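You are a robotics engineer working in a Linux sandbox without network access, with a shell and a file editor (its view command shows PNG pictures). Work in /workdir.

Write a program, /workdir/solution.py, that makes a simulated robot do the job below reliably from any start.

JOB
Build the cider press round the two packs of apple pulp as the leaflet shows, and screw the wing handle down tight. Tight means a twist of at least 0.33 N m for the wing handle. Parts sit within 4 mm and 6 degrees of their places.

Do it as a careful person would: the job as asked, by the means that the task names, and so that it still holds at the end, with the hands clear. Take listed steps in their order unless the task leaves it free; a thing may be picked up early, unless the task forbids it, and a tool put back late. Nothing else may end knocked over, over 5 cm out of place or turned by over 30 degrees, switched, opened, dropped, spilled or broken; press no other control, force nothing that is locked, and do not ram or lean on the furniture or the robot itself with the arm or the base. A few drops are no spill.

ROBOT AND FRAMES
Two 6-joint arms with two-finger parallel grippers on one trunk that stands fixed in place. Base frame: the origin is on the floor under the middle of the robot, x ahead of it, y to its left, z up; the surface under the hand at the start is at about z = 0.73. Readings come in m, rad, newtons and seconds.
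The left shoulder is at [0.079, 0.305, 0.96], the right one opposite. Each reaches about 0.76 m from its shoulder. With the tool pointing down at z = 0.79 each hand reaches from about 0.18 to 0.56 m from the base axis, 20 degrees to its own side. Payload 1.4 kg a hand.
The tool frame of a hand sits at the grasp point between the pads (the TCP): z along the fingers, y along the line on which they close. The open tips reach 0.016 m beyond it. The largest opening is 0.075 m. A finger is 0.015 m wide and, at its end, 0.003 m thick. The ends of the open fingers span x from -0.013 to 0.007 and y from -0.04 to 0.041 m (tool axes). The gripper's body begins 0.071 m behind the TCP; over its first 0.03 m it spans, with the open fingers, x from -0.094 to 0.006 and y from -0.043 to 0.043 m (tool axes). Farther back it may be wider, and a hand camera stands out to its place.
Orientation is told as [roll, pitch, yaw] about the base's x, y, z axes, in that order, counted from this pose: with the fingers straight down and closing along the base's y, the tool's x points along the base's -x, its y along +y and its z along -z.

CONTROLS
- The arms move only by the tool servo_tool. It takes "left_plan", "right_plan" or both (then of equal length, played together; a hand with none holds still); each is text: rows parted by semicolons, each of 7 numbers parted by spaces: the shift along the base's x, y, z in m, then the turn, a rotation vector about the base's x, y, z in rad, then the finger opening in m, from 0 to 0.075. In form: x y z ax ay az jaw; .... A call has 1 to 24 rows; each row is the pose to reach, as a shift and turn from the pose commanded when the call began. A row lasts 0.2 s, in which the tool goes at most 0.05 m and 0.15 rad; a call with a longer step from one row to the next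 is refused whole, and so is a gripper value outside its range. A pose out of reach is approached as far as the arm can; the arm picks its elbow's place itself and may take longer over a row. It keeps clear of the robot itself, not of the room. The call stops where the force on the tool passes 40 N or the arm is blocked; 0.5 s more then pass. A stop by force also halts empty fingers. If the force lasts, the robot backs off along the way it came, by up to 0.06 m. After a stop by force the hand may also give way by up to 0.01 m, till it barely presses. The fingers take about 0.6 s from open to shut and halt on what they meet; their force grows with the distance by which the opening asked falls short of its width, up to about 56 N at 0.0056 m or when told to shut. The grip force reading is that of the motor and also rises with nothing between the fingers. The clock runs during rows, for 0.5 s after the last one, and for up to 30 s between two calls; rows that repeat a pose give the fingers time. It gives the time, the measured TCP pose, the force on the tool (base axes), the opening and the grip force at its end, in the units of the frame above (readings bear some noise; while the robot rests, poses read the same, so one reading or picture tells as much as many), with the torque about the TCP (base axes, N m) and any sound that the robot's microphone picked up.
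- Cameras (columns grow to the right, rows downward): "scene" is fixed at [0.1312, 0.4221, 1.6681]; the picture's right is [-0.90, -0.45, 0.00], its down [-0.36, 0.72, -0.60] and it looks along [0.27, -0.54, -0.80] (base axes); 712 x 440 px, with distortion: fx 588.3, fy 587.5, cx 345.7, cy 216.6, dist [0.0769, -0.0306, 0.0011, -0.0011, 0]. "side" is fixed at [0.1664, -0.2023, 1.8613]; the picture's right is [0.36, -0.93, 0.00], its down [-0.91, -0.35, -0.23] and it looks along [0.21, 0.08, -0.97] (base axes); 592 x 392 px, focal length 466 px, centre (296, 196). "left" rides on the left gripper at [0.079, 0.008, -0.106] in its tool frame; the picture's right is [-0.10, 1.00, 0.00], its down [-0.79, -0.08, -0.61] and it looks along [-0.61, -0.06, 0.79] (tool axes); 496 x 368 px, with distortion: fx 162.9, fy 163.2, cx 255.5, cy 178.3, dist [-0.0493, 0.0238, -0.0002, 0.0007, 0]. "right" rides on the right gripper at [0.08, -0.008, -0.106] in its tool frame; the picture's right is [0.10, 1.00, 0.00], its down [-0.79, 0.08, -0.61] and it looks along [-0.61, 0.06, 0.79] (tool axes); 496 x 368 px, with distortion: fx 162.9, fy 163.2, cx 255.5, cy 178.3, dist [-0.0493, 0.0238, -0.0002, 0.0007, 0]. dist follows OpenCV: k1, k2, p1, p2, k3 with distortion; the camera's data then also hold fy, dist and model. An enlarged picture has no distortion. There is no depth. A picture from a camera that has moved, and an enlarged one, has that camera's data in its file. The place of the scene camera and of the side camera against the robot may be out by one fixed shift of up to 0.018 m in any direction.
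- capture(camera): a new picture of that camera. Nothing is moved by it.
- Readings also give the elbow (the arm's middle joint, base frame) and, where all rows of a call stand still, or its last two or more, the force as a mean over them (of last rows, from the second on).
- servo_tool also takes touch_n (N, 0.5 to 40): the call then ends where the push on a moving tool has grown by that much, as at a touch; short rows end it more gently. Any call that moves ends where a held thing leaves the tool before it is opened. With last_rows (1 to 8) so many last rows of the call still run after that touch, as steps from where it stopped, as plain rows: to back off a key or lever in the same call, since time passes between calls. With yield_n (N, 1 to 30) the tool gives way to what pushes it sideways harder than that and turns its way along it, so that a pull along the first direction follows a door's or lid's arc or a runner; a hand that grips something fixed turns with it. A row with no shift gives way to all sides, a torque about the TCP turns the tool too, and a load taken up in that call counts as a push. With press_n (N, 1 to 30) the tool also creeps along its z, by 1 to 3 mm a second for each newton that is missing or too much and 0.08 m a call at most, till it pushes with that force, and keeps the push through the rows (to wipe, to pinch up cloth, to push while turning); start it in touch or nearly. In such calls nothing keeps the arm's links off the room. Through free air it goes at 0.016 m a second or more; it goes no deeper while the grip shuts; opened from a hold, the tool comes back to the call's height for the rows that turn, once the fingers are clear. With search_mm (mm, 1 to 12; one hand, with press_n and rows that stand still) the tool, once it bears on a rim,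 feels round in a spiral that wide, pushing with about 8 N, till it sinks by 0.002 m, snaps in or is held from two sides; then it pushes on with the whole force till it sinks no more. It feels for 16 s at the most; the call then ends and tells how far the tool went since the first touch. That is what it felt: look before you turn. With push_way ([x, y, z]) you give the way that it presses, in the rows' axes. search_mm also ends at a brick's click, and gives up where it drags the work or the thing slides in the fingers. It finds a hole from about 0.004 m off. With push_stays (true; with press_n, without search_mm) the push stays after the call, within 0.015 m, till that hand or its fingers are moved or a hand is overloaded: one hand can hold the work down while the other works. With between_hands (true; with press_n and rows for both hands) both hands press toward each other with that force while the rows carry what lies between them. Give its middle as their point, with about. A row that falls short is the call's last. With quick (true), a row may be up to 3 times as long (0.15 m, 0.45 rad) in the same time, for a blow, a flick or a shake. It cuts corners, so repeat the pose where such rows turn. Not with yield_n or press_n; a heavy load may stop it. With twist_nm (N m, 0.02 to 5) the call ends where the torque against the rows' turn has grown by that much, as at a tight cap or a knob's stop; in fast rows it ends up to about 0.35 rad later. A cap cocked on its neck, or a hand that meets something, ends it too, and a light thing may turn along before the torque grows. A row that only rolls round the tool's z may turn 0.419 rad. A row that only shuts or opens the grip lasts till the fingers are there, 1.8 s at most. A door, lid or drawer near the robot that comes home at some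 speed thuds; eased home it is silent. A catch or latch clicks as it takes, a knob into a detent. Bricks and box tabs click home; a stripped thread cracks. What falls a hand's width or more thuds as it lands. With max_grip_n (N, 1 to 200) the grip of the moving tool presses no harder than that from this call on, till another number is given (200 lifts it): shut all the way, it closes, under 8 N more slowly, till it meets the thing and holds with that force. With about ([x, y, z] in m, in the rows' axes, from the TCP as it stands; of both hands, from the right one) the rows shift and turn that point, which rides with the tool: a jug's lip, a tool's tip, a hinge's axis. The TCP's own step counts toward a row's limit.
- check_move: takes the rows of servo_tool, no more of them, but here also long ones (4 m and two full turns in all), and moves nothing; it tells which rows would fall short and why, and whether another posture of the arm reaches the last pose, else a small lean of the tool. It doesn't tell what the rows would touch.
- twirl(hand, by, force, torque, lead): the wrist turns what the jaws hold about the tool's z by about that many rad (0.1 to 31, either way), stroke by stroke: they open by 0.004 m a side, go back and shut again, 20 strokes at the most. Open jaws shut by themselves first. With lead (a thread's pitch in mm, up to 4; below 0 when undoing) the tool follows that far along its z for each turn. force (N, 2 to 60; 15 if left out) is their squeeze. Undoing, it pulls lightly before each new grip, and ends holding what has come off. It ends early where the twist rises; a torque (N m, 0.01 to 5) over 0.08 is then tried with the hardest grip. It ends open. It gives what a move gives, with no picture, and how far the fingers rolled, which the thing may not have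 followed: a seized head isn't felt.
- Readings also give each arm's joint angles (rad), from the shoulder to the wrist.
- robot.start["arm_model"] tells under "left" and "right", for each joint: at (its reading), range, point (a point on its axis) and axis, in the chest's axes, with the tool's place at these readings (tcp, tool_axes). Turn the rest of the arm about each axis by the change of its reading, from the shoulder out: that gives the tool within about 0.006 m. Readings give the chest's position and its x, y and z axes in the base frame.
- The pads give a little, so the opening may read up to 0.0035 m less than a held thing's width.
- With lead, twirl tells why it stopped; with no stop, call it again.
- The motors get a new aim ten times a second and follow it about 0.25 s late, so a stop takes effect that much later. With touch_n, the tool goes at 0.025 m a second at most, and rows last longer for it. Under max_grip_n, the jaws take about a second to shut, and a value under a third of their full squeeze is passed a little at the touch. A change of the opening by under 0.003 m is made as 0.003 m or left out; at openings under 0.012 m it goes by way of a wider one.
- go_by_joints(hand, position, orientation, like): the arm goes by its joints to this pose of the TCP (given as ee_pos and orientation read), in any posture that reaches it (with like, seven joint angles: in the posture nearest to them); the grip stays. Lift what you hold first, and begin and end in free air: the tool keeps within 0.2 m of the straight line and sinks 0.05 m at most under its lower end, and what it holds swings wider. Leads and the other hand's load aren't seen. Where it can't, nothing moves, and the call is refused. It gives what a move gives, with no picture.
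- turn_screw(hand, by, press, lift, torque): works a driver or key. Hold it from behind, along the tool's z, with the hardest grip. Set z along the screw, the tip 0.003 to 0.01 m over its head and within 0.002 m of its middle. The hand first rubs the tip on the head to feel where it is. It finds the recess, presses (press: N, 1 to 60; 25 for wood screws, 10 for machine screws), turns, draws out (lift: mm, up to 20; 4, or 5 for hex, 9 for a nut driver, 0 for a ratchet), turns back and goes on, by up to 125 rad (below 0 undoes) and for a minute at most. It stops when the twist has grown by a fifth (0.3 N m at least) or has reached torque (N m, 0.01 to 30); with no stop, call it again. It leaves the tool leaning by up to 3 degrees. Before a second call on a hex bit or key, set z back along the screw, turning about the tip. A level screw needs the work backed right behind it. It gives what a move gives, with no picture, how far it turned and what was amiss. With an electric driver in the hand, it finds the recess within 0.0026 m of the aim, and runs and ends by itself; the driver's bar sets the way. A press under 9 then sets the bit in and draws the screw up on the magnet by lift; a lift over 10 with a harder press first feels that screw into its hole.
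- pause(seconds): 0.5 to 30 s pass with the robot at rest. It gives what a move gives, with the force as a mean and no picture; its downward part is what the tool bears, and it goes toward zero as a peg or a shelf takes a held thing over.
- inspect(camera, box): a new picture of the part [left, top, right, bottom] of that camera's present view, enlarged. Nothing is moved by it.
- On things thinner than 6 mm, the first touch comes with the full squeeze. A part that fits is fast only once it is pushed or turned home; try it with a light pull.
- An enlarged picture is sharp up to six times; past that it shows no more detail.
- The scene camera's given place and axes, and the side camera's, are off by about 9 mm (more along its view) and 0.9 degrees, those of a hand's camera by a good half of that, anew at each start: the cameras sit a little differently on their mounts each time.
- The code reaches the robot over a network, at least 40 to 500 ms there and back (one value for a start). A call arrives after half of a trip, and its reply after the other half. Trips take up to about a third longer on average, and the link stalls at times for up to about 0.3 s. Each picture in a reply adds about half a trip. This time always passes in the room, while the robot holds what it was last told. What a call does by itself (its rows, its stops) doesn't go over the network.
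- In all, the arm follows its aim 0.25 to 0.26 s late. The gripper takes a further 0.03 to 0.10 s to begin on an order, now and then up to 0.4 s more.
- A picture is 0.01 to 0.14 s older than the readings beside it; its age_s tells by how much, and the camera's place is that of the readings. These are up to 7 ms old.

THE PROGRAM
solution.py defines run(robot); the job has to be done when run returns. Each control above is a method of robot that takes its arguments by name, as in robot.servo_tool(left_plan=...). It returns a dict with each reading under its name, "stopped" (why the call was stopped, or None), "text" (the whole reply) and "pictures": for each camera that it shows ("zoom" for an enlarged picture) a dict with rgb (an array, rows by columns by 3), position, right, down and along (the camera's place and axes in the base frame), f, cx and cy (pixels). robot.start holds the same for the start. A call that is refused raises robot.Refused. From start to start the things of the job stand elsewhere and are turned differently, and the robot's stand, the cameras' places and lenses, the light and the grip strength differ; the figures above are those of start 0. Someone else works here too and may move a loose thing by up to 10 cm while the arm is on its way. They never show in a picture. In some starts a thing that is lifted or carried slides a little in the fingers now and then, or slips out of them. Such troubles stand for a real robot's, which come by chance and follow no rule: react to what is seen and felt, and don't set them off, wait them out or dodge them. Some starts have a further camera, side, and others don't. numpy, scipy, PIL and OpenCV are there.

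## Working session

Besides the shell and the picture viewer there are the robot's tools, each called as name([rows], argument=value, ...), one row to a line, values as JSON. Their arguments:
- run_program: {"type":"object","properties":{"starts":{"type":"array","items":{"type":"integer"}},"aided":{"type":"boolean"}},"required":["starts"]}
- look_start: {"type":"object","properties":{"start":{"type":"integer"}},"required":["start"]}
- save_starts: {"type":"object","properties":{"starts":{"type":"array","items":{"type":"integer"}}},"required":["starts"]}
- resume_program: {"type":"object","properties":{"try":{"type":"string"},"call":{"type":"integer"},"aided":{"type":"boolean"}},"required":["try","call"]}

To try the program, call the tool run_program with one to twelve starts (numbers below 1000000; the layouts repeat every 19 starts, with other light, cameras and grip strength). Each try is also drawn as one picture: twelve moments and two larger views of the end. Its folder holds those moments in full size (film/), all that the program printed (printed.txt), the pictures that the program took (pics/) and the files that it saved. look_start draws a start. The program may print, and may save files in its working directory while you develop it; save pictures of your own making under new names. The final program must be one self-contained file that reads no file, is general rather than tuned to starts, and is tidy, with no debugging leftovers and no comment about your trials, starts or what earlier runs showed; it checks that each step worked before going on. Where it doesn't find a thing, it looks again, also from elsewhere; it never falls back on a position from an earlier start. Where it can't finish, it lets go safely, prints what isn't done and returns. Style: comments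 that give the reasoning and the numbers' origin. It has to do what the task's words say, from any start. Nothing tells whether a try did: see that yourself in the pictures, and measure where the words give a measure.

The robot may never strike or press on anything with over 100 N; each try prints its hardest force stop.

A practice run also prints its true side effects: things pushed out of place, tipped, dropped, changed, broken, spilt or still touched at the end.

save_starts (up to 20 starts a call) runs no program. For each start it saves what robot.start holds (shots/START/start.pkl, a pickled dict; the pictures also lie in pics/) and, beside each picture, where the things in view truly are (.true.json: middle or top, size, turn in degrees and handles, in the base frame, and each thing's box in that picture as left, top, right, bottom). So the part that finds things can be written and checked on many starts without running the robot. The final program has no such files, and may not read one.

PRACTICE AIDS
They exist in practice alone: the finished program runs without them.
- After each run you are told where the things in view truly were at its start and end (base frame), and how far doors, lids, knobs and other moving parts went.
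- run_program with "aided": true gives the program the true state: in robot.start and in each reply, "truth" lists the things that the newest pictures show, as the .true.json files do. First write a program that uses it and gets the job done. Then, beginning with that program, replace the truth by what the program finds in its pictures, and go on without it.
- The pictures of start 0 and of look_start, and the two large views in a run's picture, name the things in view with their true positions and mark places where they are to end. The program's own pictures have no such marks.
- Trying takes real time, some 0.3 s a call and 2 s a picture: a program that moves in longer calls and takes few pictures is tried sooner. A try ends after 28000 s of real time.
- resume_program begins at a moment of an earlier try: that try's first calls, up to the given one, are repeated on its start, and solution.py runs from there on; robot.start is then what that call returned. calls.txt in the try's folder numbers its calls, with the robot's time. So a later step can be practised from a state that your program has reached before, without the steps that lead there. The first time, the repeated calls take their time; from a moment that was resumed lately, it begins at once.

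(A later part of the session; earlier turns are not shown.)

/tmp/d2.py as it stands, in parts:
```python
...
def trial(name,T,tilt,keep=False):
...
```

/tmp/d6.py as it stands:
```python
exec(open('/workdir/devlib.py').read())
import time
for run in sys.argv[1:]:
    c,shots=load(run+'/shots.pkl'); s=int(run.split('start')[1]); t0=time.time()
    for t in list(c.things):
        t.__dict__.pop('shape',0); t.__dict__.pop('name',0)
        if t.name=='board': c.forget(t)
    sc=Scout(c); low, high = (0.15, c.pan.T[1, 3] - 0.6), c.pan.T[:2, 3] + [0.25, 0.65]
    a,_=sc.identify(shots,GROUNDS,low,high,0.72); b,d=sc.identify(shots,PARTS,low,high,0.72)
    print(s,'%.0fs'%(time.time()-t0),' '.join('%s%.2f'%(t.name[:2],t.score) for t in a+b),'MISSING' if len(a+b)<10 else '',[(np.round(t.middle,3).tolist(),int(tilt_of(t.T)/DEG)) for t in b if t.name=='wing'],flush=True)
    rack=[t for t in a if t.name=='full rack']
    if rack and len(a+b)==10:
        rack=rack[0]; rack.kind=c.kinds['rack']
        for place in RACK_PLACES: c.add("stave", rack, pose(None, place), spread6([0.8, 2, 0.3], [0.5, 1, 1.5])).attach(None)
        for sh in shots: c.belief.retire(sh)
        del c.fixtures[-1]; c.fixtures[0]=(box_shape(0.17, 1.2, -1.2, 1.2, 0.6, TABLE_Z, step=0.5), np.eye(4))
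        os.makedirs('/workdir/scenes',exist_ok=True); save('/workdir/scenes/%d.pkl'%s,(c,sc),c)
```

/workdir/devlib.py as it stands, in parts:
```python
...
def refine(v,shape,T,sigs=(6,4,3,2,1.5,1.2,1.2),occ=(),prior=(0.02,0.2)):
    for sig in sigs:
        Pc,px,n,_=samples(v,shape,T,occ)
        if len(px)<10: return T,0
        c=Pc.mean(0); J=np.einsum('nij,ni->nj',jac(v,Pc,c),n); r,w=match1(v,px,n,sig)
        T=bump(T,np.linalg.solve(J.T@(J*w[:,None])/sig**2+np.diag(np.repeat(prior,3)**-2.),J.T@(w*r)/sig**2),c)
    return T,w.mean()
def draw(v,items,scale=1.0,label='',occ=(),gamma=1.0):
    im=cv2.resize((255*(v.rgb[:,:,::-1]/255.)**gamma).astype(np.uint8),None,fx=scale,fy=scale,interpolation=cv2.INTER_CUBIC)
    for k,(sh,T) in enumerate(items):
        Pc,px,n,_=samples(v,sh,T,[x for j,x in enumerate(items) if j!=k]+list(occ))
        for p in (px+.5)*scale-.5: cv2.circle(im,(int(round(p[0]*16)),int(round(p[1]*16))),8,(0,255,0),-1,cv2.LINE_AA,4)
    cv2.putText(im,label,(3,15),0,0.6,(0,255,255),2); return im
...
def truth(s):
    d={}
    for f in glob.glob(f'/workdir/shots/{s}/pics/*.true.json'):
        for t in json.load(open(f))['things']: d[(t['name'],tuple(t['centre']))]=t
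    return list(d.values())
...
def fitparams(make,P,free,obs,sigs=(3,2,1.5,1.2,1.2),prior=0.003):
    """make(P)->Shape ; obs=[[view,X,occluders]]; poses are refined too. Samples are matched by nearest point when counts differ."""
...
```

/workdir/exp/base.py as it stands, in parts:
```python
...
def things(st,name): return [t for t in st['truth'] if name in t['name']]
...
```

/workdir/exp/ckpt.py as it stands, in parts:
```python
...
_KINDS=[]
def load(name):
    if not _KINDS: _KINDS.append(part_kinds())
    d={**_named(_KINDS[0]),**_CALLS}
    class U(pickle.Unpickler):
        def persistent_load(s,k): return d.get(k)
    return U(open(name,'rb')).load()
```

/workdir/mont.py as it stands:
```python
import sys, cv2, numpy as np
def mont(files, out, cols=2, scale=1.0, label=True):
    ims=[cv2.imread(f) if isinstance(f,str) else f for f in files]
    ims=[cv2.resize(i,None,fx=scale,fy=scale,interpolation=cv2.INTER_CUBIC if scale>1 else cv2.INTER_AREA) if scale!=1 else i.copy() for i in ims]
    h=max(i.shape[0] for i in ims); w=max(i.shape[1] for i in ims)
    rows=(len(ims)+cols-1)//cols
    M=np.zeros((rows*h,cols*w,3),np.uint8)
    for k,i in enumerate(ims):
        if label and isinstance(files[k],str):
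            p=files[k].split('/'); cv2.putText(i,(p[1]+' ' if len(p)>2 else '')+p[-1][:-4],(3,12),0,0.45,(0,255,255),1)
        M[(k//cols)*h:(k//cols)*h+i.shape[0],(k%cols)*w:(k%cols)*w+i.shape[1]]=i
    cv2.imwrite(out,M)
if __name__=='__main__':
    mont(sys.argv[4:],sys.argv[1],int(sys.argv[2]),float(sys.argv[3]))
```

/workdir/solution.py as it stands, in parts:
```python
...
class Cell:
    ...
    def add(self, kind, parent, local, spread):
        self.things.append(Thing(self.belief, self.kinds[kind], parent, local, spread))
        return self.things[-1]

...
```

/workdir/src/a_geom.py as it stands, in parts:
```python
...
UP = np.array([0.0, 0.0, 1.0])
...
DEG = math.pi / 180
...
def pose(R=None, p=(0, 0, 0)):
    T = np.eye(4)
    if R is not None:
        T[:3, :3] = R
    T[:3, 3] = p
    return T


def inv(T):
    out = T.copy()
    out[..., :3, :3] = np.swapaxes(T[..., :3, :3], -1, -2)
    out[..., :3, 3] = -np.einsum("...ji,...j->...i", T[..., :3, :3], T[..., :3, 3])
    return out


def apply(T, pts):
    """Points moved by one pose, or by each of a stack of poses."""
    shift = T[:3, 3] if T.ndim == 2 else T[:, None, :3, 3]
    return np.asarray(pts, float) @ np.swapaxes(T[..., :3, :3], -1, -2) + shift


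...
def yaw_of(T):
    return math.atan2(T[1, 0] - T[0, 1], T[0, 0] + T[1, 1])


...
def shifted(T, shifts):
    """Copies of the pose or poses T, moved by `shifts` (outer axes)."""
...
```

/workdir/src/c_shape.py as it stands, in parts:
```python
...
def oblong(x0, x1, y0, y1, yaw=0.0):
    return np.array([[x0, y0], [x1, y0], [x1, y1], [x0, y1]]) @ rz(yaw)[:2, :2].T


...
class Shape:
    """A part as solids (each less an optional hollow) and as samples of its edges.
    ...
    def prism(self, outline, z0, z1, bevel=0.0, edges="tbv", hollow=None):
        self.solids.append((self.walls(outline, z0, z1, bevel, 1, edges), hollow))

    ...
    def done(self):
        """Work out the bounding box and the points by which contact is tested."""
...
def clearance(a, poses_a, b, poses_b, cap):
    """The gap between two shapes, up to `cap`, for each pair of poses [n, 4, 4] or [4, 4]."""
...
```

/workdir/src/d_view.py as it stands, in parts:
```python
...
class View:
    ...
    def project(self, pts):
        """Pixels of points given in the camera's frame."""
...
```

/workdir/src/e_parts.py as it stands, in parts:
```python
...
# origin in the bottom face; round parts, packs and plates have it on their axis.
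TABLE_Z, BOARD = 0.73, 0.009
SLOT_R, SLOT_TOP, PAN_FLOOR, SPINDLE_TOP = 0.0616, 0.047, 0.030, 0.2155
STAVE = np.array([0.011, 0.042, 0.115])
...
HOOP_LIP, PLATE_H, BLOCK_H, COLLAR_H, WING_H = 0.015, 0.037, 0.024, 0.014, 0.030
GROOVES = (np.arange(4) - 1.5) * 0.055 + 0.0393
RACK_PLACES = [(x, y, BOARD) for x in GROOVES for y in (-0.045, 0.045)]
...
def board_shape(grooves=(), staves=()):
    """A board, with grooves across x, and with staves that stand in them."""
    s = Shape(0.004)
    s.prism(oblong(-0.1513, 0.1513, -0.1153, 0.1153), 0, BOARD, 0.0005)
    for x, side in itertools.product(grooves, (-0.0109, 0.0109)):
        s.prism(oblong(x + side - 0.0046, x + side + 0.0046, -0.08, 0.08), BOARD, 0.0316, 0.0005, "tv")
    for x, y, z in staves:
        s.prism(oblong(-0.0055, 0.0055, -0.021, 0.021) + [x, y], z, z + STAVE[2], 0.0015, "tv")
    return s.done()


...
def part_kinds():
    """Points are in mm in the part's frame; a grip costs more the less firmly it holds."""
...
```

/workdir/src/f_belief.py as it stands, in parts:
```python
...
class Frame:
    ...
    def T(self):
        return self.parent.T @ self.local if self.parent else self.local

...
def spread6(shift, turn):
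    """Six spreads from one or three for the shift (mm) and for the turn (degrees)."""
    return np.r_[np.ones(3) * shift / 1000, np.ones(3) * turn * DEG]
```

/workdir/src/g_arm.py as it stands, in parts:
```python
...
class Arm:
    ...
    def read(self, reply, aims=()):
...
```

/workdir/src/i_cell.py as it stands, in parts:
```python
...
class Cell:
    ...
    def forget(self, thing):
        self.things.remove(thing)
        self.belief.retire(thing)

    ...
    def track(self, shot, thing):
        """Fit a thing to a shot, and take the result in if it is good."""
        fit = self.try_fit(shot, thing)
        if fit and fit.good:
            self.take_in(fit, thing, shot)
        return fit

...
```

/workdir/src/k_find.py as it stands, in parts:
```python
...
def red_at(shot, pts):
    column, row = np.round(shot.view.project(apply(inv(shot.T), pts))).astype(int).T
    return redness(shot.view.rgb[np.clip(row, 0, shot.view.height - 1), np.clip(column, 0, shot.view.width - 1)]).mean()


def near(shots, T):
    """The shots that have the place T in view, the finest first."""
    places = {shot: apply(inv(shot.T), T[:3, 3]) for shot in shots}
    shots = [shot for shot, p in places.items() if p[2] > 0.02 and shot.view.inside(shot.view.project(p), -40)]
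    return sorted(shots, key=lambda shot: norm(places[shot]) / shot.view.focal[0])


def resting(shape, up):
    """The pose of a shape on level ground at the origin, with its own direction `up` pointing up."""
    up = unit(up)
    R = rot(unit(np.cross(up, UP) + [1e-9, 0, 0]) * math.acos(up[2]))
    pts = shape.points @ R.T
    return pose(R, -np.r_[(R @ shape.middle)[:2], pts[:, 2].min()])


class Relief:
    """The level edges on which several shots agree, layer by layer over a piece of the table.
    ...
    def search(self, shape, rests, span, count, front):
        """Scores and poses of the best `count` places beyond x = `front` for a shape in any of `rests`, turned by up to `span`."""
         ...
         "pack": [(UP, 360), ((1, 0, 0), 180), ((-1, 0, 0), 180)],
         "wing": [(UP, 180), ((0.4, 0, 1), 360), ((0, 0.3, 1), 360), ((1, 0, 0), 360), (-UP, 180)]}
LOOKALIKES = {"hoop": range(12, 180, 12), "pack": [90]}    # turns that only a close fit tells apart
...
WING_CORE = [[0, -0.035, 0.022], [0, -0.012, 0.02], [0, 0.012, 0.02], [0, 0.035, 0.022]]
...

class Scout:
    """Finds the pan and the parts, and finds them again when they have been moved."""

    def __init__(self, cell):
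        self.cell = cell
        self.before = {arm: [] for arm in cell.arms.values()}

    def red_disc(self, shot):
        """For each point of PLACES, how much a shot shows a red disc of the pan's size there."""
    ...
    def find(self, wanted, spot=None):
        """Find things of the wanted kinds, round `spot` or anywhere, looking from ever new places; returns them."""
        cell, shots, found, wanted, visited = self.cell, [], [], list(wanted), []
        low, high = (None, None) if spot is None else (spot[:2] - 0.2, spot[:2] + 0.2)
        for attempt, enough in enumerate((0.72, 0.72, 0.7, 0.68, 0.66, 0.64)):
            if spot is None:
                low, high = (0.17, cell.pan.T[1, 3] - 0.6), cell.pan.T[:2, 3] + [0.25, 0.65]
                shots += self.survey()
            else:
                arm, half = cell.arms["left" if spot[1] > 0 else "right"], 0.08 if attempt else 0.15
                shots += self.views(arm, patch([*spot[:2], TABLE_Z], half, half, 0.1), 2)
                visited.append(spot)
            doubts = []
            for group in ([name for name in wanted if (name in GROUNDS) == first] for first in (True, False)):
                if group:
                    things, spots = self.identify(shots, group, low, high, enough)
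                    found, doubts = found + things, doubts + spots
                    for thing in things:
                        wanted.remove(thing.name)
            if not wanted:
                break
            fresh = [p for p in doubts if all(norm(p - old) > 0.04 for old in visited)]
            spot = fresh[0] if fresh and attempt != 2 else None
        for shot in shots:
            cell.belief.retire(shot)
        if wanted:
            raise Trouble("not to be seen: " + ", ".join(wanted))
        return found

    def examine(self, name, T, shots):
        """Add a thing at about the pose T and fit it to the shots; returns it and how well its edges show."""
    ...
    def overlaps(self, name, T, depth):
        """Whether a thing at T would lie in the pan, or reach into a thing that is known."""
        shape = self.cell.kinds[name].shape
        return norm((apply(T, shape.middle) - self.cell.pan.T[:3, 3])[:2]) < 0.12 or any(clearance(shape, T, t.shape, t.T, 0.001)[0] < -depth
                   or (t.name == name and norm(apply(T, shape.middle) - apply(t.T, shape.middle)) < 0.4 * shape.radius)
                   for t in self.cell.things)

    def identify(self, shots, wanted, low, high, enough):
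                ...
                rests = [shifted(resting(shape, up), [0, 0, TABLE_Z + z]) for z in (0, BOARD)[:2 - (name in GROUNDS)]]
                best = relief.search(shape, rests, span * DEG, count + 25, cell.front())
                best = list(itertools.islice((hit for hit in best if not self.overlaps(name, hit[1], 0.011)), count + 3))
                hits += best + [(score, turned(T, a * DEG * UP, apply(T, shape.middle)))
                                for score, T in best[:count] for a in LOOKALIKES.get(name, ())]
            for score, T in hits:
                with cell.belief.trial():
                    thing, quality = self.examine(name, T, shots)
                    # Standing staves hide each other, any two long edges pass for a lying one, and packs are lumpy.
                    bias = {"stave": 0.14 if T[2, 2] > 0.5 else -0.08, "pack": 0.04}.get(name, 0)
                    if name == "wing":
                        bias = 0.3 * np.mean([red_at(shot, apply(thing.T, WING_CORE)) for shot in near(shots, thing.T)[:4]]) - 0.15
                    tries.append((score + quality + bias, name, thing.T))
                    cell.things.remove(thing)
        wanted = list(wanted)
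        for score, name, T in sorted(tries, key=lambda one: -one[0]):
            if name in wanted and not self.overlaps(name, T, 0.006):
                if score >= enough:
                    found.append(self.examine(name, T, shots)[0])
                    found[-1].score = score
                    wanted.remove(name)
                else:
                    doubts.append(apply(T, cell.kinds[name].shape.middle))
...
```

```bash
cd /workdir && sed -i 's/low, high = (0.17, cell.pan/low, high = (0.15, cell.pan/' src/k_find.py && export OMP_NUM_THREADS=1 OPENBLAS_NUM_THREADS=1 && (python3 /tmp/d6.py runs/018_start3 runs/019_start* > /tmp/a.txt 2>&1 & python3 /tmp/d6.py runs/020_start* > /tmp/b.txt 2>&1; wait); cat /tmp/a.txt /tmp/b.txt
```

```text
3 33s bo0.81 wi0.94 ho0.92 bl0.90 pl0.88 pa0.84 pl0.83 co0.82 pa0.81 MISSING [([0.313, -0.258, 0.753], 2)]
0 33s bo0.92 fu0.74 pa1.10 bl0.97 pa0.96 pl0.95 ho0.95 pl0.89 wi0.85 co0.83  [([0.382, -0.479, 0.753], 176)]
1 26s bo0.90 fu0.74 bl1.00 ho1.00 pl0.95 pl0.92 wi0.88 pa0.87 co0.87 pa0.84  [([0.298, -0.258, 0.753], 1)]
2 33s bo0.86 wi0.93 bl0.90 ho0.90 pl0.89 pa0.87 pl0.83 co0.80 pa0.74 MISSING [([0.356, -0.321, 0.754], 2)]
4 32s bo0.92 fu0.75 pa1.03 ho0.93 wi0.92 co0.90 bl0.89 pa0.88 pl0.88 pl0.87  [([0.347, -0.163, 0.754], 3)]
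5 32s bo0.88 wi0.87 bl0.85 ho0.85 pl0.85 pa0.85 pl0.80 pa0.79 co0.78 MISSING [([0.364, -0.249, 0.754], 3)]
6 35s bo0.86 bl0.99 wi0.94 ho0.94 pa0.92 co0.92 pl0.90 pl0.85 pa0.84 MISSING [([0.356, -0.007, 0.753], 1)]
7 29s bo0.88 fu0.76 bl0.99 ho0.95 pa0.93 wi0.93 pl0.90 co0.90 pl0.87 pa0.87  [([0.309, -0.044, 0.753], 4)]
8 34s bo0.82 ho0.90 pa0.85 bl0.85 pa0.85 wi0.84 co0.77 pl0.76 pl0.76 MISSING [([0.343, -0.463, 0.753], 4)]
9 31s bo0.85 fu0.77 bl0.92 ho0.91 pl0.89 pa0.89 pa0.87 wi0.86 co0.84 pl0.84  [([0.38, -0.145, 0.753], 4)]
10 38s bo0.84 ho0.91 pl0.87 bl0.87 wi0.86 pl0.86 co0.86 pa0.78 pa0.75 MISSING [([0.342, -0.466, 0.754], 1)]
11 46s bo0.85 ho0.85 bl0.85 pa0.83 wi0.81 co0.75 pl0.73 pl0.73 MISSING [([0.389, -0.245, 0.753], 2)]
12 32s bo0.85 bl0.92 ho0.86 pl0.85 wi0.85 pa0.82 co0.80 pl0.79 pa0.78 MISSING [([0.309, -0.049, 0.754], 3)]
13 37s bo0.83 fu0.75 bl1.00 ho0.95 pl0.91 co0.90 pa0.90 pl0.87 wi0.82 pa0.77  [([0.346, -0.026, 0.749], 23)]
14 58s bo0.80 pa0.87 ho0.83 bl0.83 pa0.77 wi0.76 pl0.74 pl0.73 MISSING [([0.358, -0.229, 0.75], 2)]
15 36s bo0.94 fu0.76 bl0.94 pl0.92 ho0.91 co0.88 pl0.87 pa0.84 pa0.79 MISSING []
16 30s bo0.93 fu0.75 bl0.96 wi0.94 pl0.94 ho0.93 co0.91 pl0.89 pa0.88 pa0.80  [([0.302, -0.012, 0.753], 0)]
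17 30s bo0.83 fu0.77 wi0.93 pl0.92 pa0.92 bl0.92 pa0.91 ho0.90 pl0.89 co0.86  [([0.265, -0.292, 0.744], 91)]
18 32s bo0.87 bl0.97 ho0.92 pl0.90 co0.87 pa0.86 pa0.86 pl0.84 wi0.83 MISSING [([0.332, -0.09, 0.749], 20)]
```

```bash
cd /workdir && python3 - <<'E'
p='src/k_find.py'; s=open(p).read()
old=s[s.index("                    # Standing staves hide each other"):s.index("                    cell.things.remove(thing)\n        wanted = list")]
s=s.replace(old,'''                    tries.append((score + quality + allowance(thing, shots), name, thing.T))
''')
s=s.replace('''class Scout:''','''def allowance(thing, shots):
    """What to add to a candidate's score, for its kind and the way it lies."""
    up = thing.T[2, 2]
    if thing.name == "wing":
        return 0.3 * np.mean([red_at(shot, apply(thing.T, WING_CORE)) for shot in near(shots, thing.T)[:4]]) - 0.15 - 0.08 * (up < -0.5)
    # Standing staves hide each other, any two long edges pass for a lying one, and packs are lumpy.
    return {"full rack": 0.12, "stave": 0.14 if up > 0.5 else -0.08, "pack": 0.04}.get(thing.name, 0)


class Scout:''')
open(p,'w').write(s)
E
cat > /tmp/d5.py <<'E'
exec(open('/workdir/devlib.py').read())
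c,shots=load(sys.argv[1]+'/shots.pkl'); p=np.array(eval(sys.argv[2]))
ims=[]
for s in shots[6:]:
    q=apply(inv(s.T),p); px=s.view.project(q); r=0.09*s.view.focal[0]/q[2]
    M=np.array([[150/r,0,150-px[0]*150/r],[0,150/r,150-px[1]*150/r]]); im=cv2.warpAffine(s.view.rgb[:,:,::-1],M,(300,300),flags=cv2.INTER_CUBIC); cv2.drawMarker(im,(150,150),(0,255,0),0,10); ims.append(im)
cv2.imwrite('/tmp/m.png',np.hstack(ims))
E
python3 /tmp/d5.py runs/020_start15 "[0.21,-0.09,0.745]"
```

```text
(no output)
```

View /tmp/m.png

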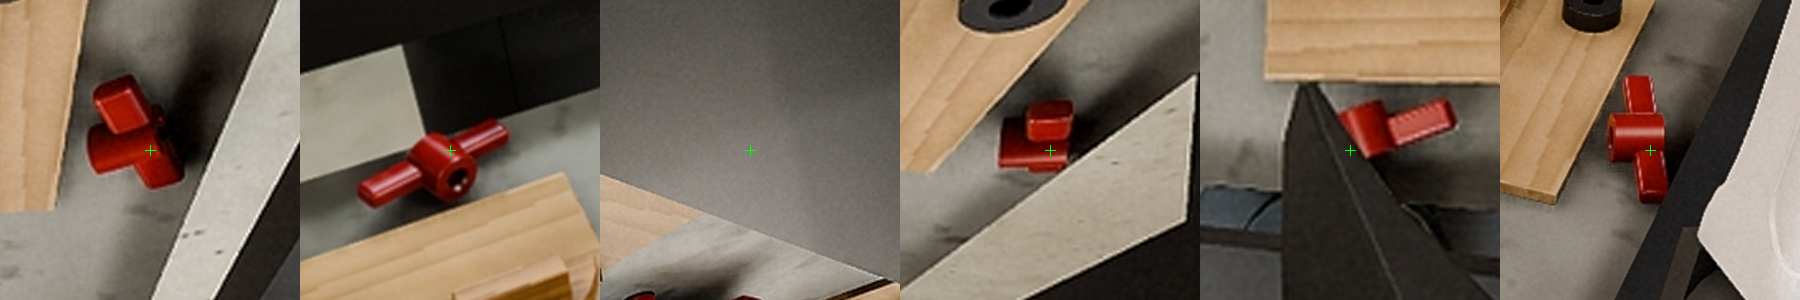

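```bash
cd /workdir && python3 - <<'E'
p='src/k_find.py'; s=open(p).read()
s=s.replace('''((0, 0.3, 1), 360), ((1, 0, 0), 360), (-UP, 180)]}''','''((0, 0.3, 1), 360), (-UP, 180)] + [((1, y, 0), 360) for y in (-0.2, 0, 0.2)]}''')
open(p,'w').write(s)
E
export OMP_NUM_THREADS=1 OPENBLAS_NUM_THREADS=1 && (python3 /tmp/d6.py runs/018_start3 runs/019_start* > /tmp/a.txt 2>&1 & python3 /tmp/d6.py runs/020_start* > /tmp/b.txt 2>&1; wait); cat /tmp/a.txt /tmp/b.txt | cut -c1-140
```

```text
3 31s fu0.84 bo0.81 wi0.94 ho0.92 bl0.91 pl0.88 pa0.84 pl0.83 co0.83 pa0.80  [([0.313, -0.258, 0.753], 2)]
0 32s bo0.92 fu0.86 pa1.10 bl0.97 pa0.96 pl0.95 ho0.95 pl0.89 wi0.85 co0.83  [([0.382, -0.478, 0.753], 1)]
1 28s bo0.90 fu0.86 bl1.00 ho1.00 pl0.95 pl0.92 wi0.88 pa0.87 co0.87 pa0.84  [([0.298, -0.258, 0.753], 1)]
2 31s bo0.86 fu0.81 wi0.93 bl0.90 ho0.90 pl0.89 pa0.87 pl0.83 co0.81 pa0.74  [([0.356, -0.321, 0.754], 2)]
4 35s bo0.92 fu0.87 pa1.03 ho0.93 wi0.92 co0.90 bl0.89 pa0.88 pl0.88 pl0.87  [([0.347, -0.163, 0.754], 3)]
5 37s bo0.88 wi0.87 bl0.85 ho0.85 pl0.85 pa0.85 pl0.80 pa0.79 co0.78 MISSING [([0.364, -0.249, 0.754], 3)]
6 36s bo0.86 fu0.82 bl0.98 wi0.94 ho0.94 co0.92 pa0.92 pl0.90 pa0.84 pl0.84  [([0.356, -0.007, 0.753], 1)]
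7 33s fu0.88 bo0.88 bl0.99 ho0.95 pa0.93 wi0.93 co0.90 pl0.90 pl0.87 pa0.87  [([0.309, -0.044, 0.753], 4)]
8 33s bo0.82 fu0.81 ho0.90 bl0.85 pa0.85 pa0.85 wi0.83 co0.77 pl0.76 pl0.76  [([0.343, -0.463, 0.753], 4)]
9 34s fu0.89 bo0.85 bl0.92 ho0.91 pl0.89 pa0.89 pa0.87 wi0.86 co0.84 pl0.84  [([0.38, -0.145, 0.753], 4)]
10 34s bo0.84 fu0.81 ho0.91 pl0.87 bl0.87 co0.86 pl0.86 wi0.86 pa0.78 pa0.75  [([0.342, -0.466, 0.754], 1)]
11 42s bo0.85 fu0.77 ho0.86 bl0.85 pa0.83 wi0.81 co0.75 pl0.74 pl0.72 MISSING [([0.39, -0.245, 0.753], 2)]
12 29s bo0.85 fu0.81 bl0.92 ho0.86 pl0.85 wi0.85 pa0.82 co0.80 pl0.79 pa0.79  [([0.309, -0.049, 0.754], 3)]
13 39s fu0.87 bo0.83 bl1.00 ho0.95 pl0.91 pa0.90 co0.90 pl0.87 wi0.82 pa0.76  [([0.346, -0.026, 0.749], 23)]
14 69s bo0.80 pa0.87 ho0.83 bl0.83 pa0.77 wi0.76 pl0.74 pl0.73 MISSING [([0.358, -0.229, 0.75], 2)]
15 32s bo0.94 fu0.88 bl0.94 pl0.92 ho0.91 co0.88 pl0.87 pa0.84 pa0.79 wi0.75  [([0.222, -0.098, 0.745], 90)]
16 32s bo0.93 fu0.87 bl0.96 wi0.94 pl0.94 ho0.93 co0.91 pl0.89 pa0.88 pa0.80  [([0.302, -0.012, 0.753], 0)]
17 30s fu0.89 bo0.83 wi0.99 pl0.92 pa0.92 bl0.92 pa0.91 ho0.90 pl0.89 co0.86  [([0.265, -0.292, 0.744], 91)]
18 35s bo0.87 fu0.81 bl0.97 ho0.92 pl0.90 pa0.89 co0.87 pa0.86 pl0.84 wi0.83  [([0.332, -0.09, 0.749], 20)]
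```

```bash
cd /workdir && cat > /tmp/d7.py <<'E'
exec(open('/workdir/devlib.py').read())
for run in sys.argv[1:]:
    c,shots=load(run+'/shots.pkl'); s=int(run.split('start')[1])
    for t in list(c.things):
        t.__dict__.pop('shape',0); t.__dict__.pop('name',0)
        if t.name=='board': c.forget(t)
    sc=Scout(c); low, high = (0.15, c.pan.T[1, 3] - 0.6), c.pan.T[:2, 3] + [0.25, 0.65]
    R=Relief(c,shots,low,high); sh=c.kinds['full rack'].shape
    print([ (t.name,np.round(t.T[:3,3],3),int(yaw_of(t.T)/DEG)) for t in c.things], np.mean([t['centre'] for t in truth(s) if 'stave' in t['name']],0))
    for sc_,T in R.search(sh,[shifted(resting(sh,UP),[0,0,TABLE_Z])],2*math.pi,5,0.18):
        with c.belief.trial():
            th,q=sc.examine('full rack',T,shots); c.things.remove(th)
        print(round(sc_,3),round(q,3),np.round(apply(T,[0.0393,0,0]),3),int(yaw_of(T)/DEG),sc.overlaps('full rack',T,0.011),[round(clearance(sh,T,t.shape,t.T,0.001)[0],4) for t in c.things])
E
python3 /tmp/d7.py runs/019_start5 runs/020_start14
```

```text
[('pan', array([ 0.468, -0.001,  0.73 ]), -11), ('leaflet', array([ 0.68 , -0.005,  0.732]), 0)] [0.5309 0.295  0.796 ]
0.118 0.257 [ 0.378 -0.291  0.73 ] 180 False [np.float64(0.001), np.float64(0.001)]
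0.111 0.314 [ 0.438 -0.29   0.73 ] 178 False [np.float64(0.001), np.float64(0.001)]
0.102 0.469 [0.527 0.304 0.73 ] -4 False [np.float64(0.001), np.float64(0.001)]
0.1 0.265 [ 0.426 -0.29   0.73 ] 178 False [np.float64(0.001), np.float64(0.001)]
0.098 0.239 [ 0.366 -0.291  0.73 ] 180 False [np.float64(0.001), np.float64(0.001)]
[('pan', array([0.487, 0.011, 0.73 ]), 4), ('leaflet', array([ 0.697, -0.025,  0.732]), 2)] [0.5325 0.28   0.796 ]
0.122 0.447 [0.534 0.27  0.73 ] -1 False [np.float64(0.001), np.float64(0.001)]
0.121 0.334 [0.477 0.272 0.73 ] 1 False [np.float64(0.001), np.float64(0.001)]
0.12 0.546 [0.533 0.271 0.73 ] 180 False [np.float64(0.001), np.float64(-0.0077)]
0.116 0.264 [ 0.401 -0.298  0.73 ] -178 False [np.float64(0.001), np.float64(0.001)]
0.114 0.263 [ 0.386 -0.304  0.73 ] -176 False [np.float64(0.001), np.float64(0.001)]
```

```bash
cd /workdir && cat >> /tmp/d7.py <<'E'
    T=[T for _,T in R.search(sh,[shifted(resting(sh,UP),[0,0,TABLE_Z])],2*math.pi,5,0.18) if abs(yaw_of(T))<1 and T[1,3]>0.1][0]
    th=c.add('full rack',None,T,spread6([3,3,0.5],[0.1,0.1,5])); ims=[]
    for shot in near(shots,T)[:6]:
        f=c.track(shot,th)
        if f: ims.append(cv2.resize(draw(shot.view,[(sh,inv(shot.T)@th.T)],1.6,'%s q%.2f s%.0f'%(shot.name,f.quality,f.surprise)),(660,480)))
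    ims+= [ims[0]*0]*(6-len(ims))
    cv2.imwrite('/tmp/m.png',np.vstack([np.hstack(ims[k:k+3]) for k in (0,3)]))
E
python3 /tmp/d7.py runs/020_start14 >/dev/null
```

```text
(no output)
```

View /tmp/m.png

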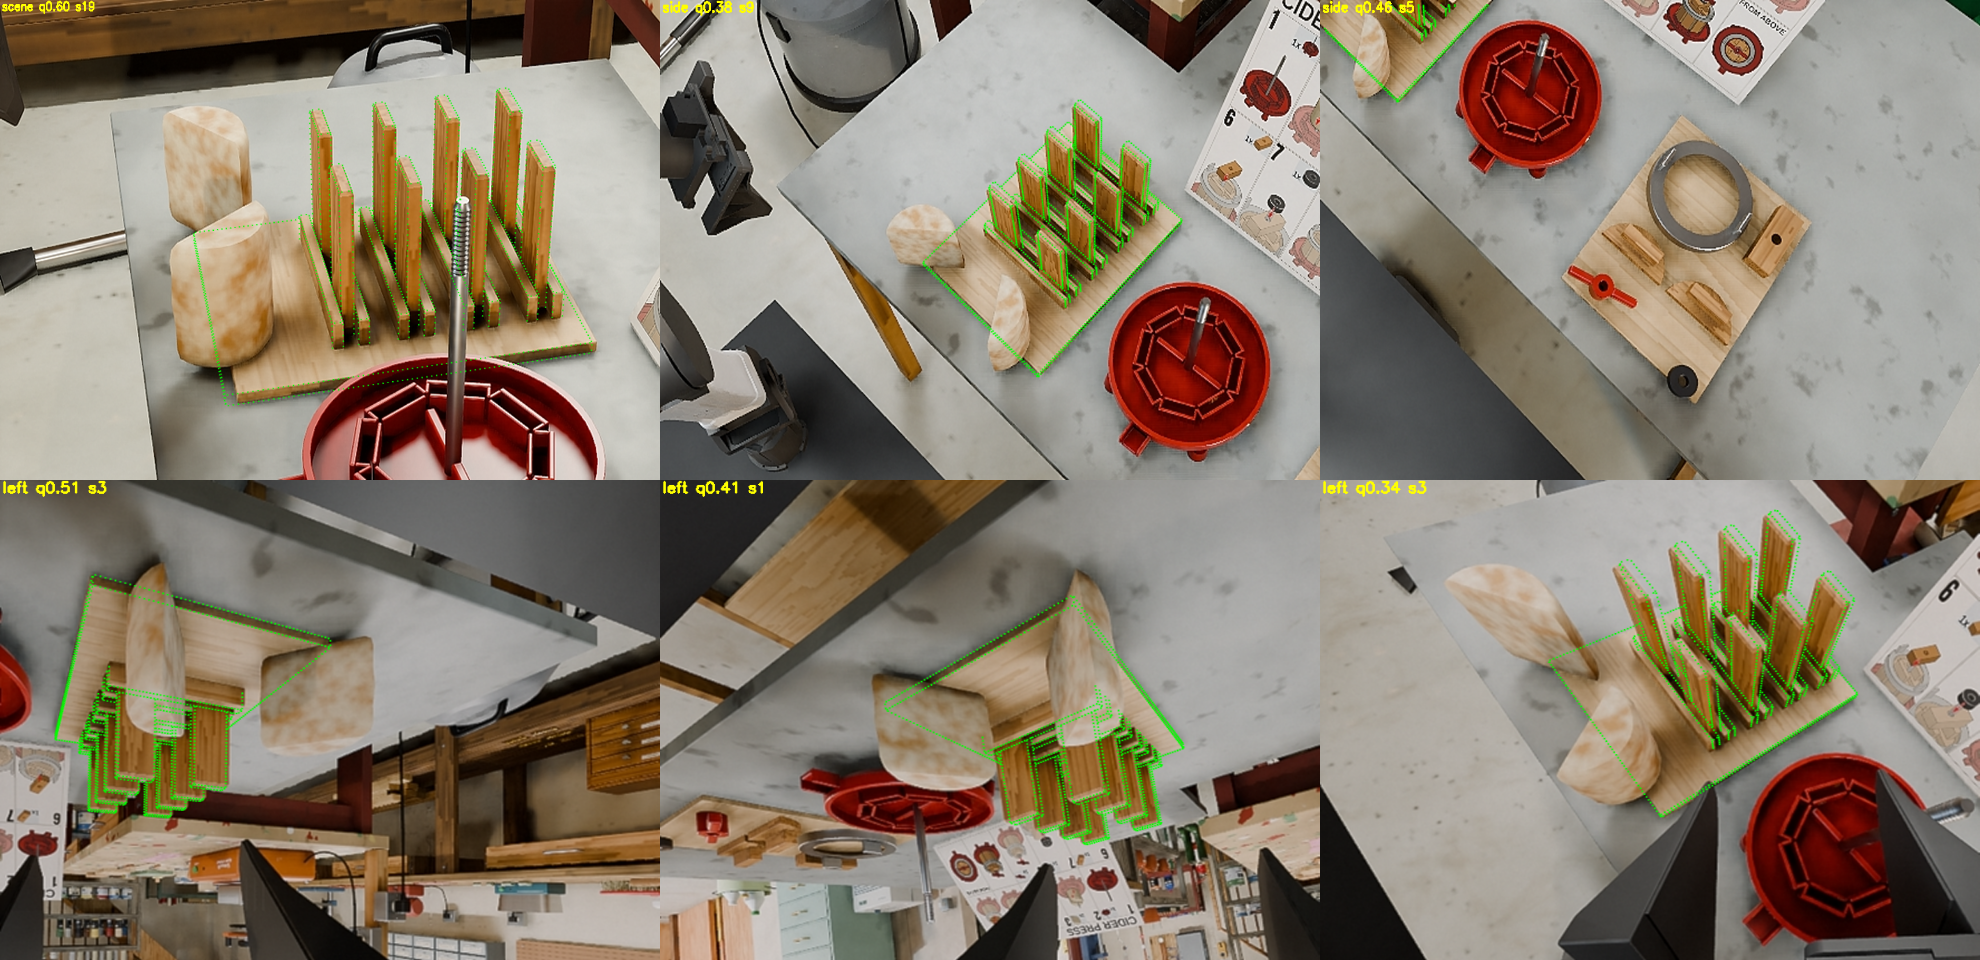

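```bash
cd /workdir && cat > /tmp/d8.py <<'E'
exec(open('/workdir/devlib.py').read())
K=part_kinds(); K['rails']=K['rack']; _KINDS.append(K)
for f in sorted(glob.glob('runs/0[12][890]_start*/scene.pkl')):
    c,sc=load(f); s=int(f.split('start')[1].split('/')[0])
    r=c.things[-1]; st=[t for t in c.things if t.__dict__['name']=='stave']
    P=np.array([apply(inv(r.T),t.T[:3,3]) for t in st]); W=np.array([t.T[:3,3] for t in st])
    print(s,np.round(P.mean(0)*1000,1),np.round(np.ptp(P,axis=0)*1000,1),np.round(r.T[:3,3],4), [np.round(t.T[:3,3],4) for t in c.things if t.__dict__['name']=='board' and t is not r.parent])
E
python3 /tmp/d8.py
```

```text
3 [32.9 -0.   9.8] [167.2  92.4   1.5] [0.4479 0.3437 0.7288] [array([ 0.4529, -0.2537,  0.729 ])]
0 [31.9 -0.4  9.4] [166.4  91.2   1.7] [0.5029 0.0773 0.7293] [array([ 0.5065, -0.5093,  0.7285])]
1 [32.9  0.2  9.1] [170.9  90.4   1.2] [0.4495 0.2856 0.7298] [array([ 0.4478, -0.3095,  0.7291])]
2 [32.3 -0.5  8.7] [166.1  92.6   2.5] [0.5048 0.2033 0.7287] [array([ 0.4973, -0.3969,  0.7286])]
4 [31.8 -0.6 10.3] [164.   93.    0.8] [0.5079 0.3394 0.7286] [array([ 0.4953, -0.2487,  0.7289])]
5 [33.3 -0.3  9.7] [167.   91.4   1.3] [0.4947 0.3062 0.7288] [array([ 0.4812, -0.2905,  0.7289])]
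6 [32.3 -0.3  9.8] [165.9  90.    1.7] [0.5013 0.483  0.7288] [array([ 0.4976, -0.1134,  0.7289])]
7 [31.7 -1.2 10.1] [164.2  89.7   1.6] [0.4633 0.4175 0.729 ] [array([ 0.4648, -0.134 ,  0.7289])]
8 [32.4 -0.5  9.5] [166.1  92.2   1.8] [0.4945 0.0775 0.7294] [array([ 0.4932, -0.4843,  0.7287])]
9 [33.3 -0.3  9.5] [166.4  91.4   0.7] [0.5004 0.3897 0.7288] [array([ 0.4978, -0.1832,  0.7289])]
10 [33.1  0.2  9.8] [166.4  91.3   0.7] [0.5083 0.1047 0.7291] [array([ 0.4801, -0.4994,  0.7289])]
12 [32.8  0.2 10.4] [166.3  91.1   3.7] [0.4453 0.4303 0.7286] [array([ 0.4436, -0.1423,  0.7285])]
13 [32.6 -0.1  9.6] [165.6  90.4   1. ] [0.5093 0.4993 0.729 ] [array([ 0.5106, -0.0847,  0.7291])]
14 [32.9 -0.4  8.9] [165.9  91.1   2. ] [0.5012 0.2729 0.7279] [array([ 0.4888, -0.2968,  0.7287])]
16 [36.   1.5  9.8] [168.3  91.8   0.5] [0.4507 0.474  0.7289] [array([ 0.457 , -0.1054,  0.7291])]
17 [32.4 -0.   9.7] [166.3  91.7   0.7] [0.4492 0.2473 0.7291] [array([ 0.443 , -0.3514,  0.7289])]
18 [30.6  0.5  9.5] [163.1  91.8   0.6] [0.4892 0.3922 0.7292] [array([ 0.4975, -0.1977,  0.7287])]
```

```bash
cd /workdir && sed -n '/^def fitparams/,/^def [a-z]*(/p' devlib.py | head -40; cat > /tmp/d9.py <<'E'
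exec(open('/workdir/devlib.py').read())
def mk(P):
    s = Shape(0.004)
    s.prism(oblong(P['x0'], P['x1'], -P['hy'], P['hy']), 0, P['b'], 0.0005)
    G=(np.arange(4)-1.5)*0.055
    for x, side in itertools.product(G, (-P['ro'], P['ro'])):
        s.prism(oblong(x + side - P['rw'], x + side + P['rw'], -P['rl'], P['rl']), P['b'], P['rt'], 0.0005, "tv")
    for x in G:
      for y in (-.045,.045):
        s.prism(oblong(-0.0055, 0.0055, -0.021, 0.021) + [x, y], P['b'], P['b'] + STAVE[2], 0.0015, "tv")
    return s.done()
E
```

```text
def fitparams(make,P,free,obs,sigs=(3,2,1.5,1.2,1.2),prior=0.003):
    """make(P)->Shape ; obs=[[view,X,occluders]]; poses are refined too. Samples are matched by nearest point when counts differ."""
    from scipy.spatial import cKDTree
    P=dict(P); P0=dict(P)
    for sig in sigs:
        sh=make(P); shs=[make({**P,k:P[k]+2e-5}) for k in free]; m=len(free)
        A=np.eye(m)/prior**2; b=-np.array([P[k]-P0[k] for k in free])/prior**2; keep=[]
        for o in obs:
            v,X,occ=o; Pc,px,n,idx=samples(v,sh,X,occ)
            if len(px)<10: continue
            c=Pc.mean(0); J=np.einsum('nij,ni->nj',jac(v,Pc,c),n); r,w=match1(v,px,n,sig); w=w/sig**2/5
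            eye=inv(X)[:3,3]; K=[]
            for s2 in shs:
                Q=apply(X,s2.outline(eye)[0]); d,j=cKDTree(Q).query(Pc); K.append(np.where(d<2e-4,((v.project(Q[j])-px)*n).sum(1)/2e-5,0))
            K=np.array(K).T; H=J.T@(J*w[:,None])+np.diag(np.repeat([.01,.1],3)**-2.); B=J.T@(K*w[:,None]); g=J.T@(w*r); Hi=np.linalg.inv(H)
            A+=K.T@(K*w[:,None])-B.T@Hi@B; b+=K.T@(w*r)-B.T@Hi@g; keep.append((o,Hi,B,g,c,(w*sig**2*5).mean()))
        d=np.linalg.solve(A,b)
        for k,x in zip(free,d): P[k]+=x
        for o,Hi,B,g,c,_ in keep: o[1]=bump(o[1],Hi@(g-B@d),c)
    sd=np.sqrt(np.diag(np.linalg.inv(A)))
    print(' '.join('%s=%.1f(%.1f)'%(k,P[k]*1000,s*1000) for k,s in zip(free,sd)),'q %.3f'%np.mean([k[-1] for k in keep])); return P
```

```bash
cd /workdir && cat >> /tmp/d9.py <<'E'
K=part_kinds(); K['rails']=K['rack']; _KINDS.append(K)
P=dict(x0=-.184,x1=.119,hy=.1153,b=.009,ro=.0109,rw=.0046,rl=.08,rt=.0316); sh=mk(P); obs=[]
for d in ['runs/019_start0','runs/019_start1','runs/019_start4','runs/019_start9','runs/020_start13','runs/020_start17','runs/020_start10']:
    c,sc=load(d+'/scene.pkl'); c0,shots=load(d+'/shots.pkl')
    T=c.things[-1].T@pose(None,[.0325,0,0])
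    for s in shots[:6]:
        X=inv(s.T)@T; occ=[(t.__dict__['shape'],inv(s.T)@t.T) for t in c.things if t.__dict__['name'] in('pack','pan')]
        X,q=refine(s.view,sh,X,(3,2,1.5,1.2),occ,(0.003,0.01))
        if q>0.4: obs.append([s.view,X,occ])
print(len(obs))
P=fitparams(mk,P,list(P),obs)
E
python3 /tmp/d9.py
```

```text
42
x0=-182.5(0.1) x1=117.6(0.1) hy=114.8(0.1) b=7.1(0.2) ro=10.8(0.0) rw=4.7(0.0) rl=79.4(0.1) rt=29.4(0.2) q 0.666
```

```bash
cd /workdir && python3 - <<'E'
p='src/e_parts.py'; s=open(p).read()
s=s.replace("TABLE_Z, BOARD = 0.73, 0.009","TABLE_Z, BOARD = 0.73, 0.008").replace("0.055 + 0.0393","0.055 + 0.0325").replace("oblong(-0.1513, 0.1513, -0.1153, 0.1153)","oblong(-0.15, 0.15, -0.115, 0.115)").replace("-0.08, 0.08), BOARD, 0.0316","-0.0795, 0.0795), BOARD, 0.0303")
open(p,'w').write(s)
p='src/k_find.py'; s=open(p).read()
s=s.replace('"full rack": 0.12','"full rack": 0.08')
open(p,'w').write(s)
E
export OMP_NUM_THREADS=1 OPENBLAS_NUM_THREADS=1 && (python3 /tmp/d6.py runs/018_start3 runs/019_start* > /tmp/a.txt 2>&1 & python3 /tmp/d6.py runs/020_start* > /tmp/b.txt 2>&1; wait); cat /tmp/a.txt /tmp/b.txt | cut -c1-140
```

```text
3 33s fu0.85 bo0.84 wi0.94 ho0.92 bl0.91 pl0.88 pa0.84 pl0.83 co0.82 pa0.81  [([0.313, -0.258, 0.753], 2)]
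0 34s bo0.95 fu0.88 pa1.11 bl0.97 pa0.96 pl0.95 ho0.95 pl0.89 wi0.83 co0.83  [([0.382, -0.478, 0.753], 2)]
1 28s bo0.90 fu0.88 bl1.00 ho0.99 pl0.95 pl0.93 wi0.88 co0.87 pa0.87 pa0.83  [([0.298, -0.258, 0.753], 1)]
2 33s bo0.87 fu0.83 wi0.93 bl0.89 ho0.89 pl0.88 pa0.85 pl0.84 co0.80 pa0.75  [([0.355, -0.321, 0.754], 2)]
4 34s bo0.94 fu0.89 pa1.02 wi0.93 ho0.92 co0.90 bl0.88 pa0.88 pl0.88 pl0.87  [([0.347, -0.163, 0.754], 3)]
5 33s bo0.88 fu0.79 wi0.87 bl0.85 pa0.85 pl0.84 pl0.80 pa0.80 ho0.79 co0.78  [([0.364, -0.249, 0.753], 3)]
6 35s bo0.88 fu0.83 bl0.98 wi0.94 co0.93 ho0.93 pa0.91 pl0.90 pa0.84 pl0.83  [([0.356, -0.007, 0.753], 1)]
7 32s bo0.90 fu0.88 bl1.00 ho0.94 wi0.93 pa0.93 co0.92 pl0.91 pl0.88 pa0.86  [([0.309, -0.044, 0.753], 4)]
8 32s fu0.85 bo0.84 ho0.90 bl0.85 pa0.84 pa0.84 wi0.84 co0.78 pl0.76 pl0.76  [([0.343, -0.463, 0.753], 4)]
9 31s fu0.91 bo0.85 bl0.91 ho0.90 pl0.89 pa0.88 wi0.86 pa0.86 co0.84 pl0.84  [([0.38, -0.145, 0.753], 4)]
10 36s bo0.85 fu0.84 ho0.89 pl0.87 bl0.87 wi0.86 pl0.86 co0.84 pa0.77 pa0.74  [([0.342, -0.466, 0.754], 1)]
11 43s bo0.86 fu0.77 ho0.85 bl0.84 pa0.82 wi0.80 co0.75 pl0.73 pl0.72 MISSING [([0.389, -0.245, 0.753], 2)]
12 31s bo0.87 fu0.82 bl0.92 ho0.87 pl0.85 wi0.85 co0.81 pa0.81 pl0.79 pa0.79  [([0.309, -0.049, 0.753], 3)]
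13 39s fu0.87 bo0.84 bl0.99 ho0.93 pl0.91 co0.91 pa0.89 pl0.87 wi0.82 pa0.76  [([0.346, -0.026, 0.749], 23)]
14 47s fu0.83 bo0.81 pa0.89 ho0.86 pl0.86 bl0.85 pl0.82 pa0.81 co0.90 wi0.87  [([0.354, -0.232, 0.752], 1)]
15 31s bo0.94 fu0.88 bl0.93 ho0.93 pl0.92 co0.89 pl0.86 pa0.82 pa0.78 wi0.75  [([0.222, -0.098, 0.745], 91)]
16 33s bo0.96 fu0.86 bl0.96 wi0.94 pl0.93 ho0.93 co0.92 pl0.89 pa0.87 pa0.80  [([0.302, -0.012, 0.753], 0)]
17 32s fu0.91 bo0.85 wi0.99 pl0.92 bl0.91 pa0.91 ho0.89 pl0.89 pa0.89 co0.85  [([0.265, -0.292, 0.744], 91)]
18 33s bo0.87 fu0.83 bl0.97 pa0.90 pl0.90 ho0.89 co0.87 pa0.86 pl0.84 wi0.83  [([0.332, -0.09, 0.749], 20)]
```

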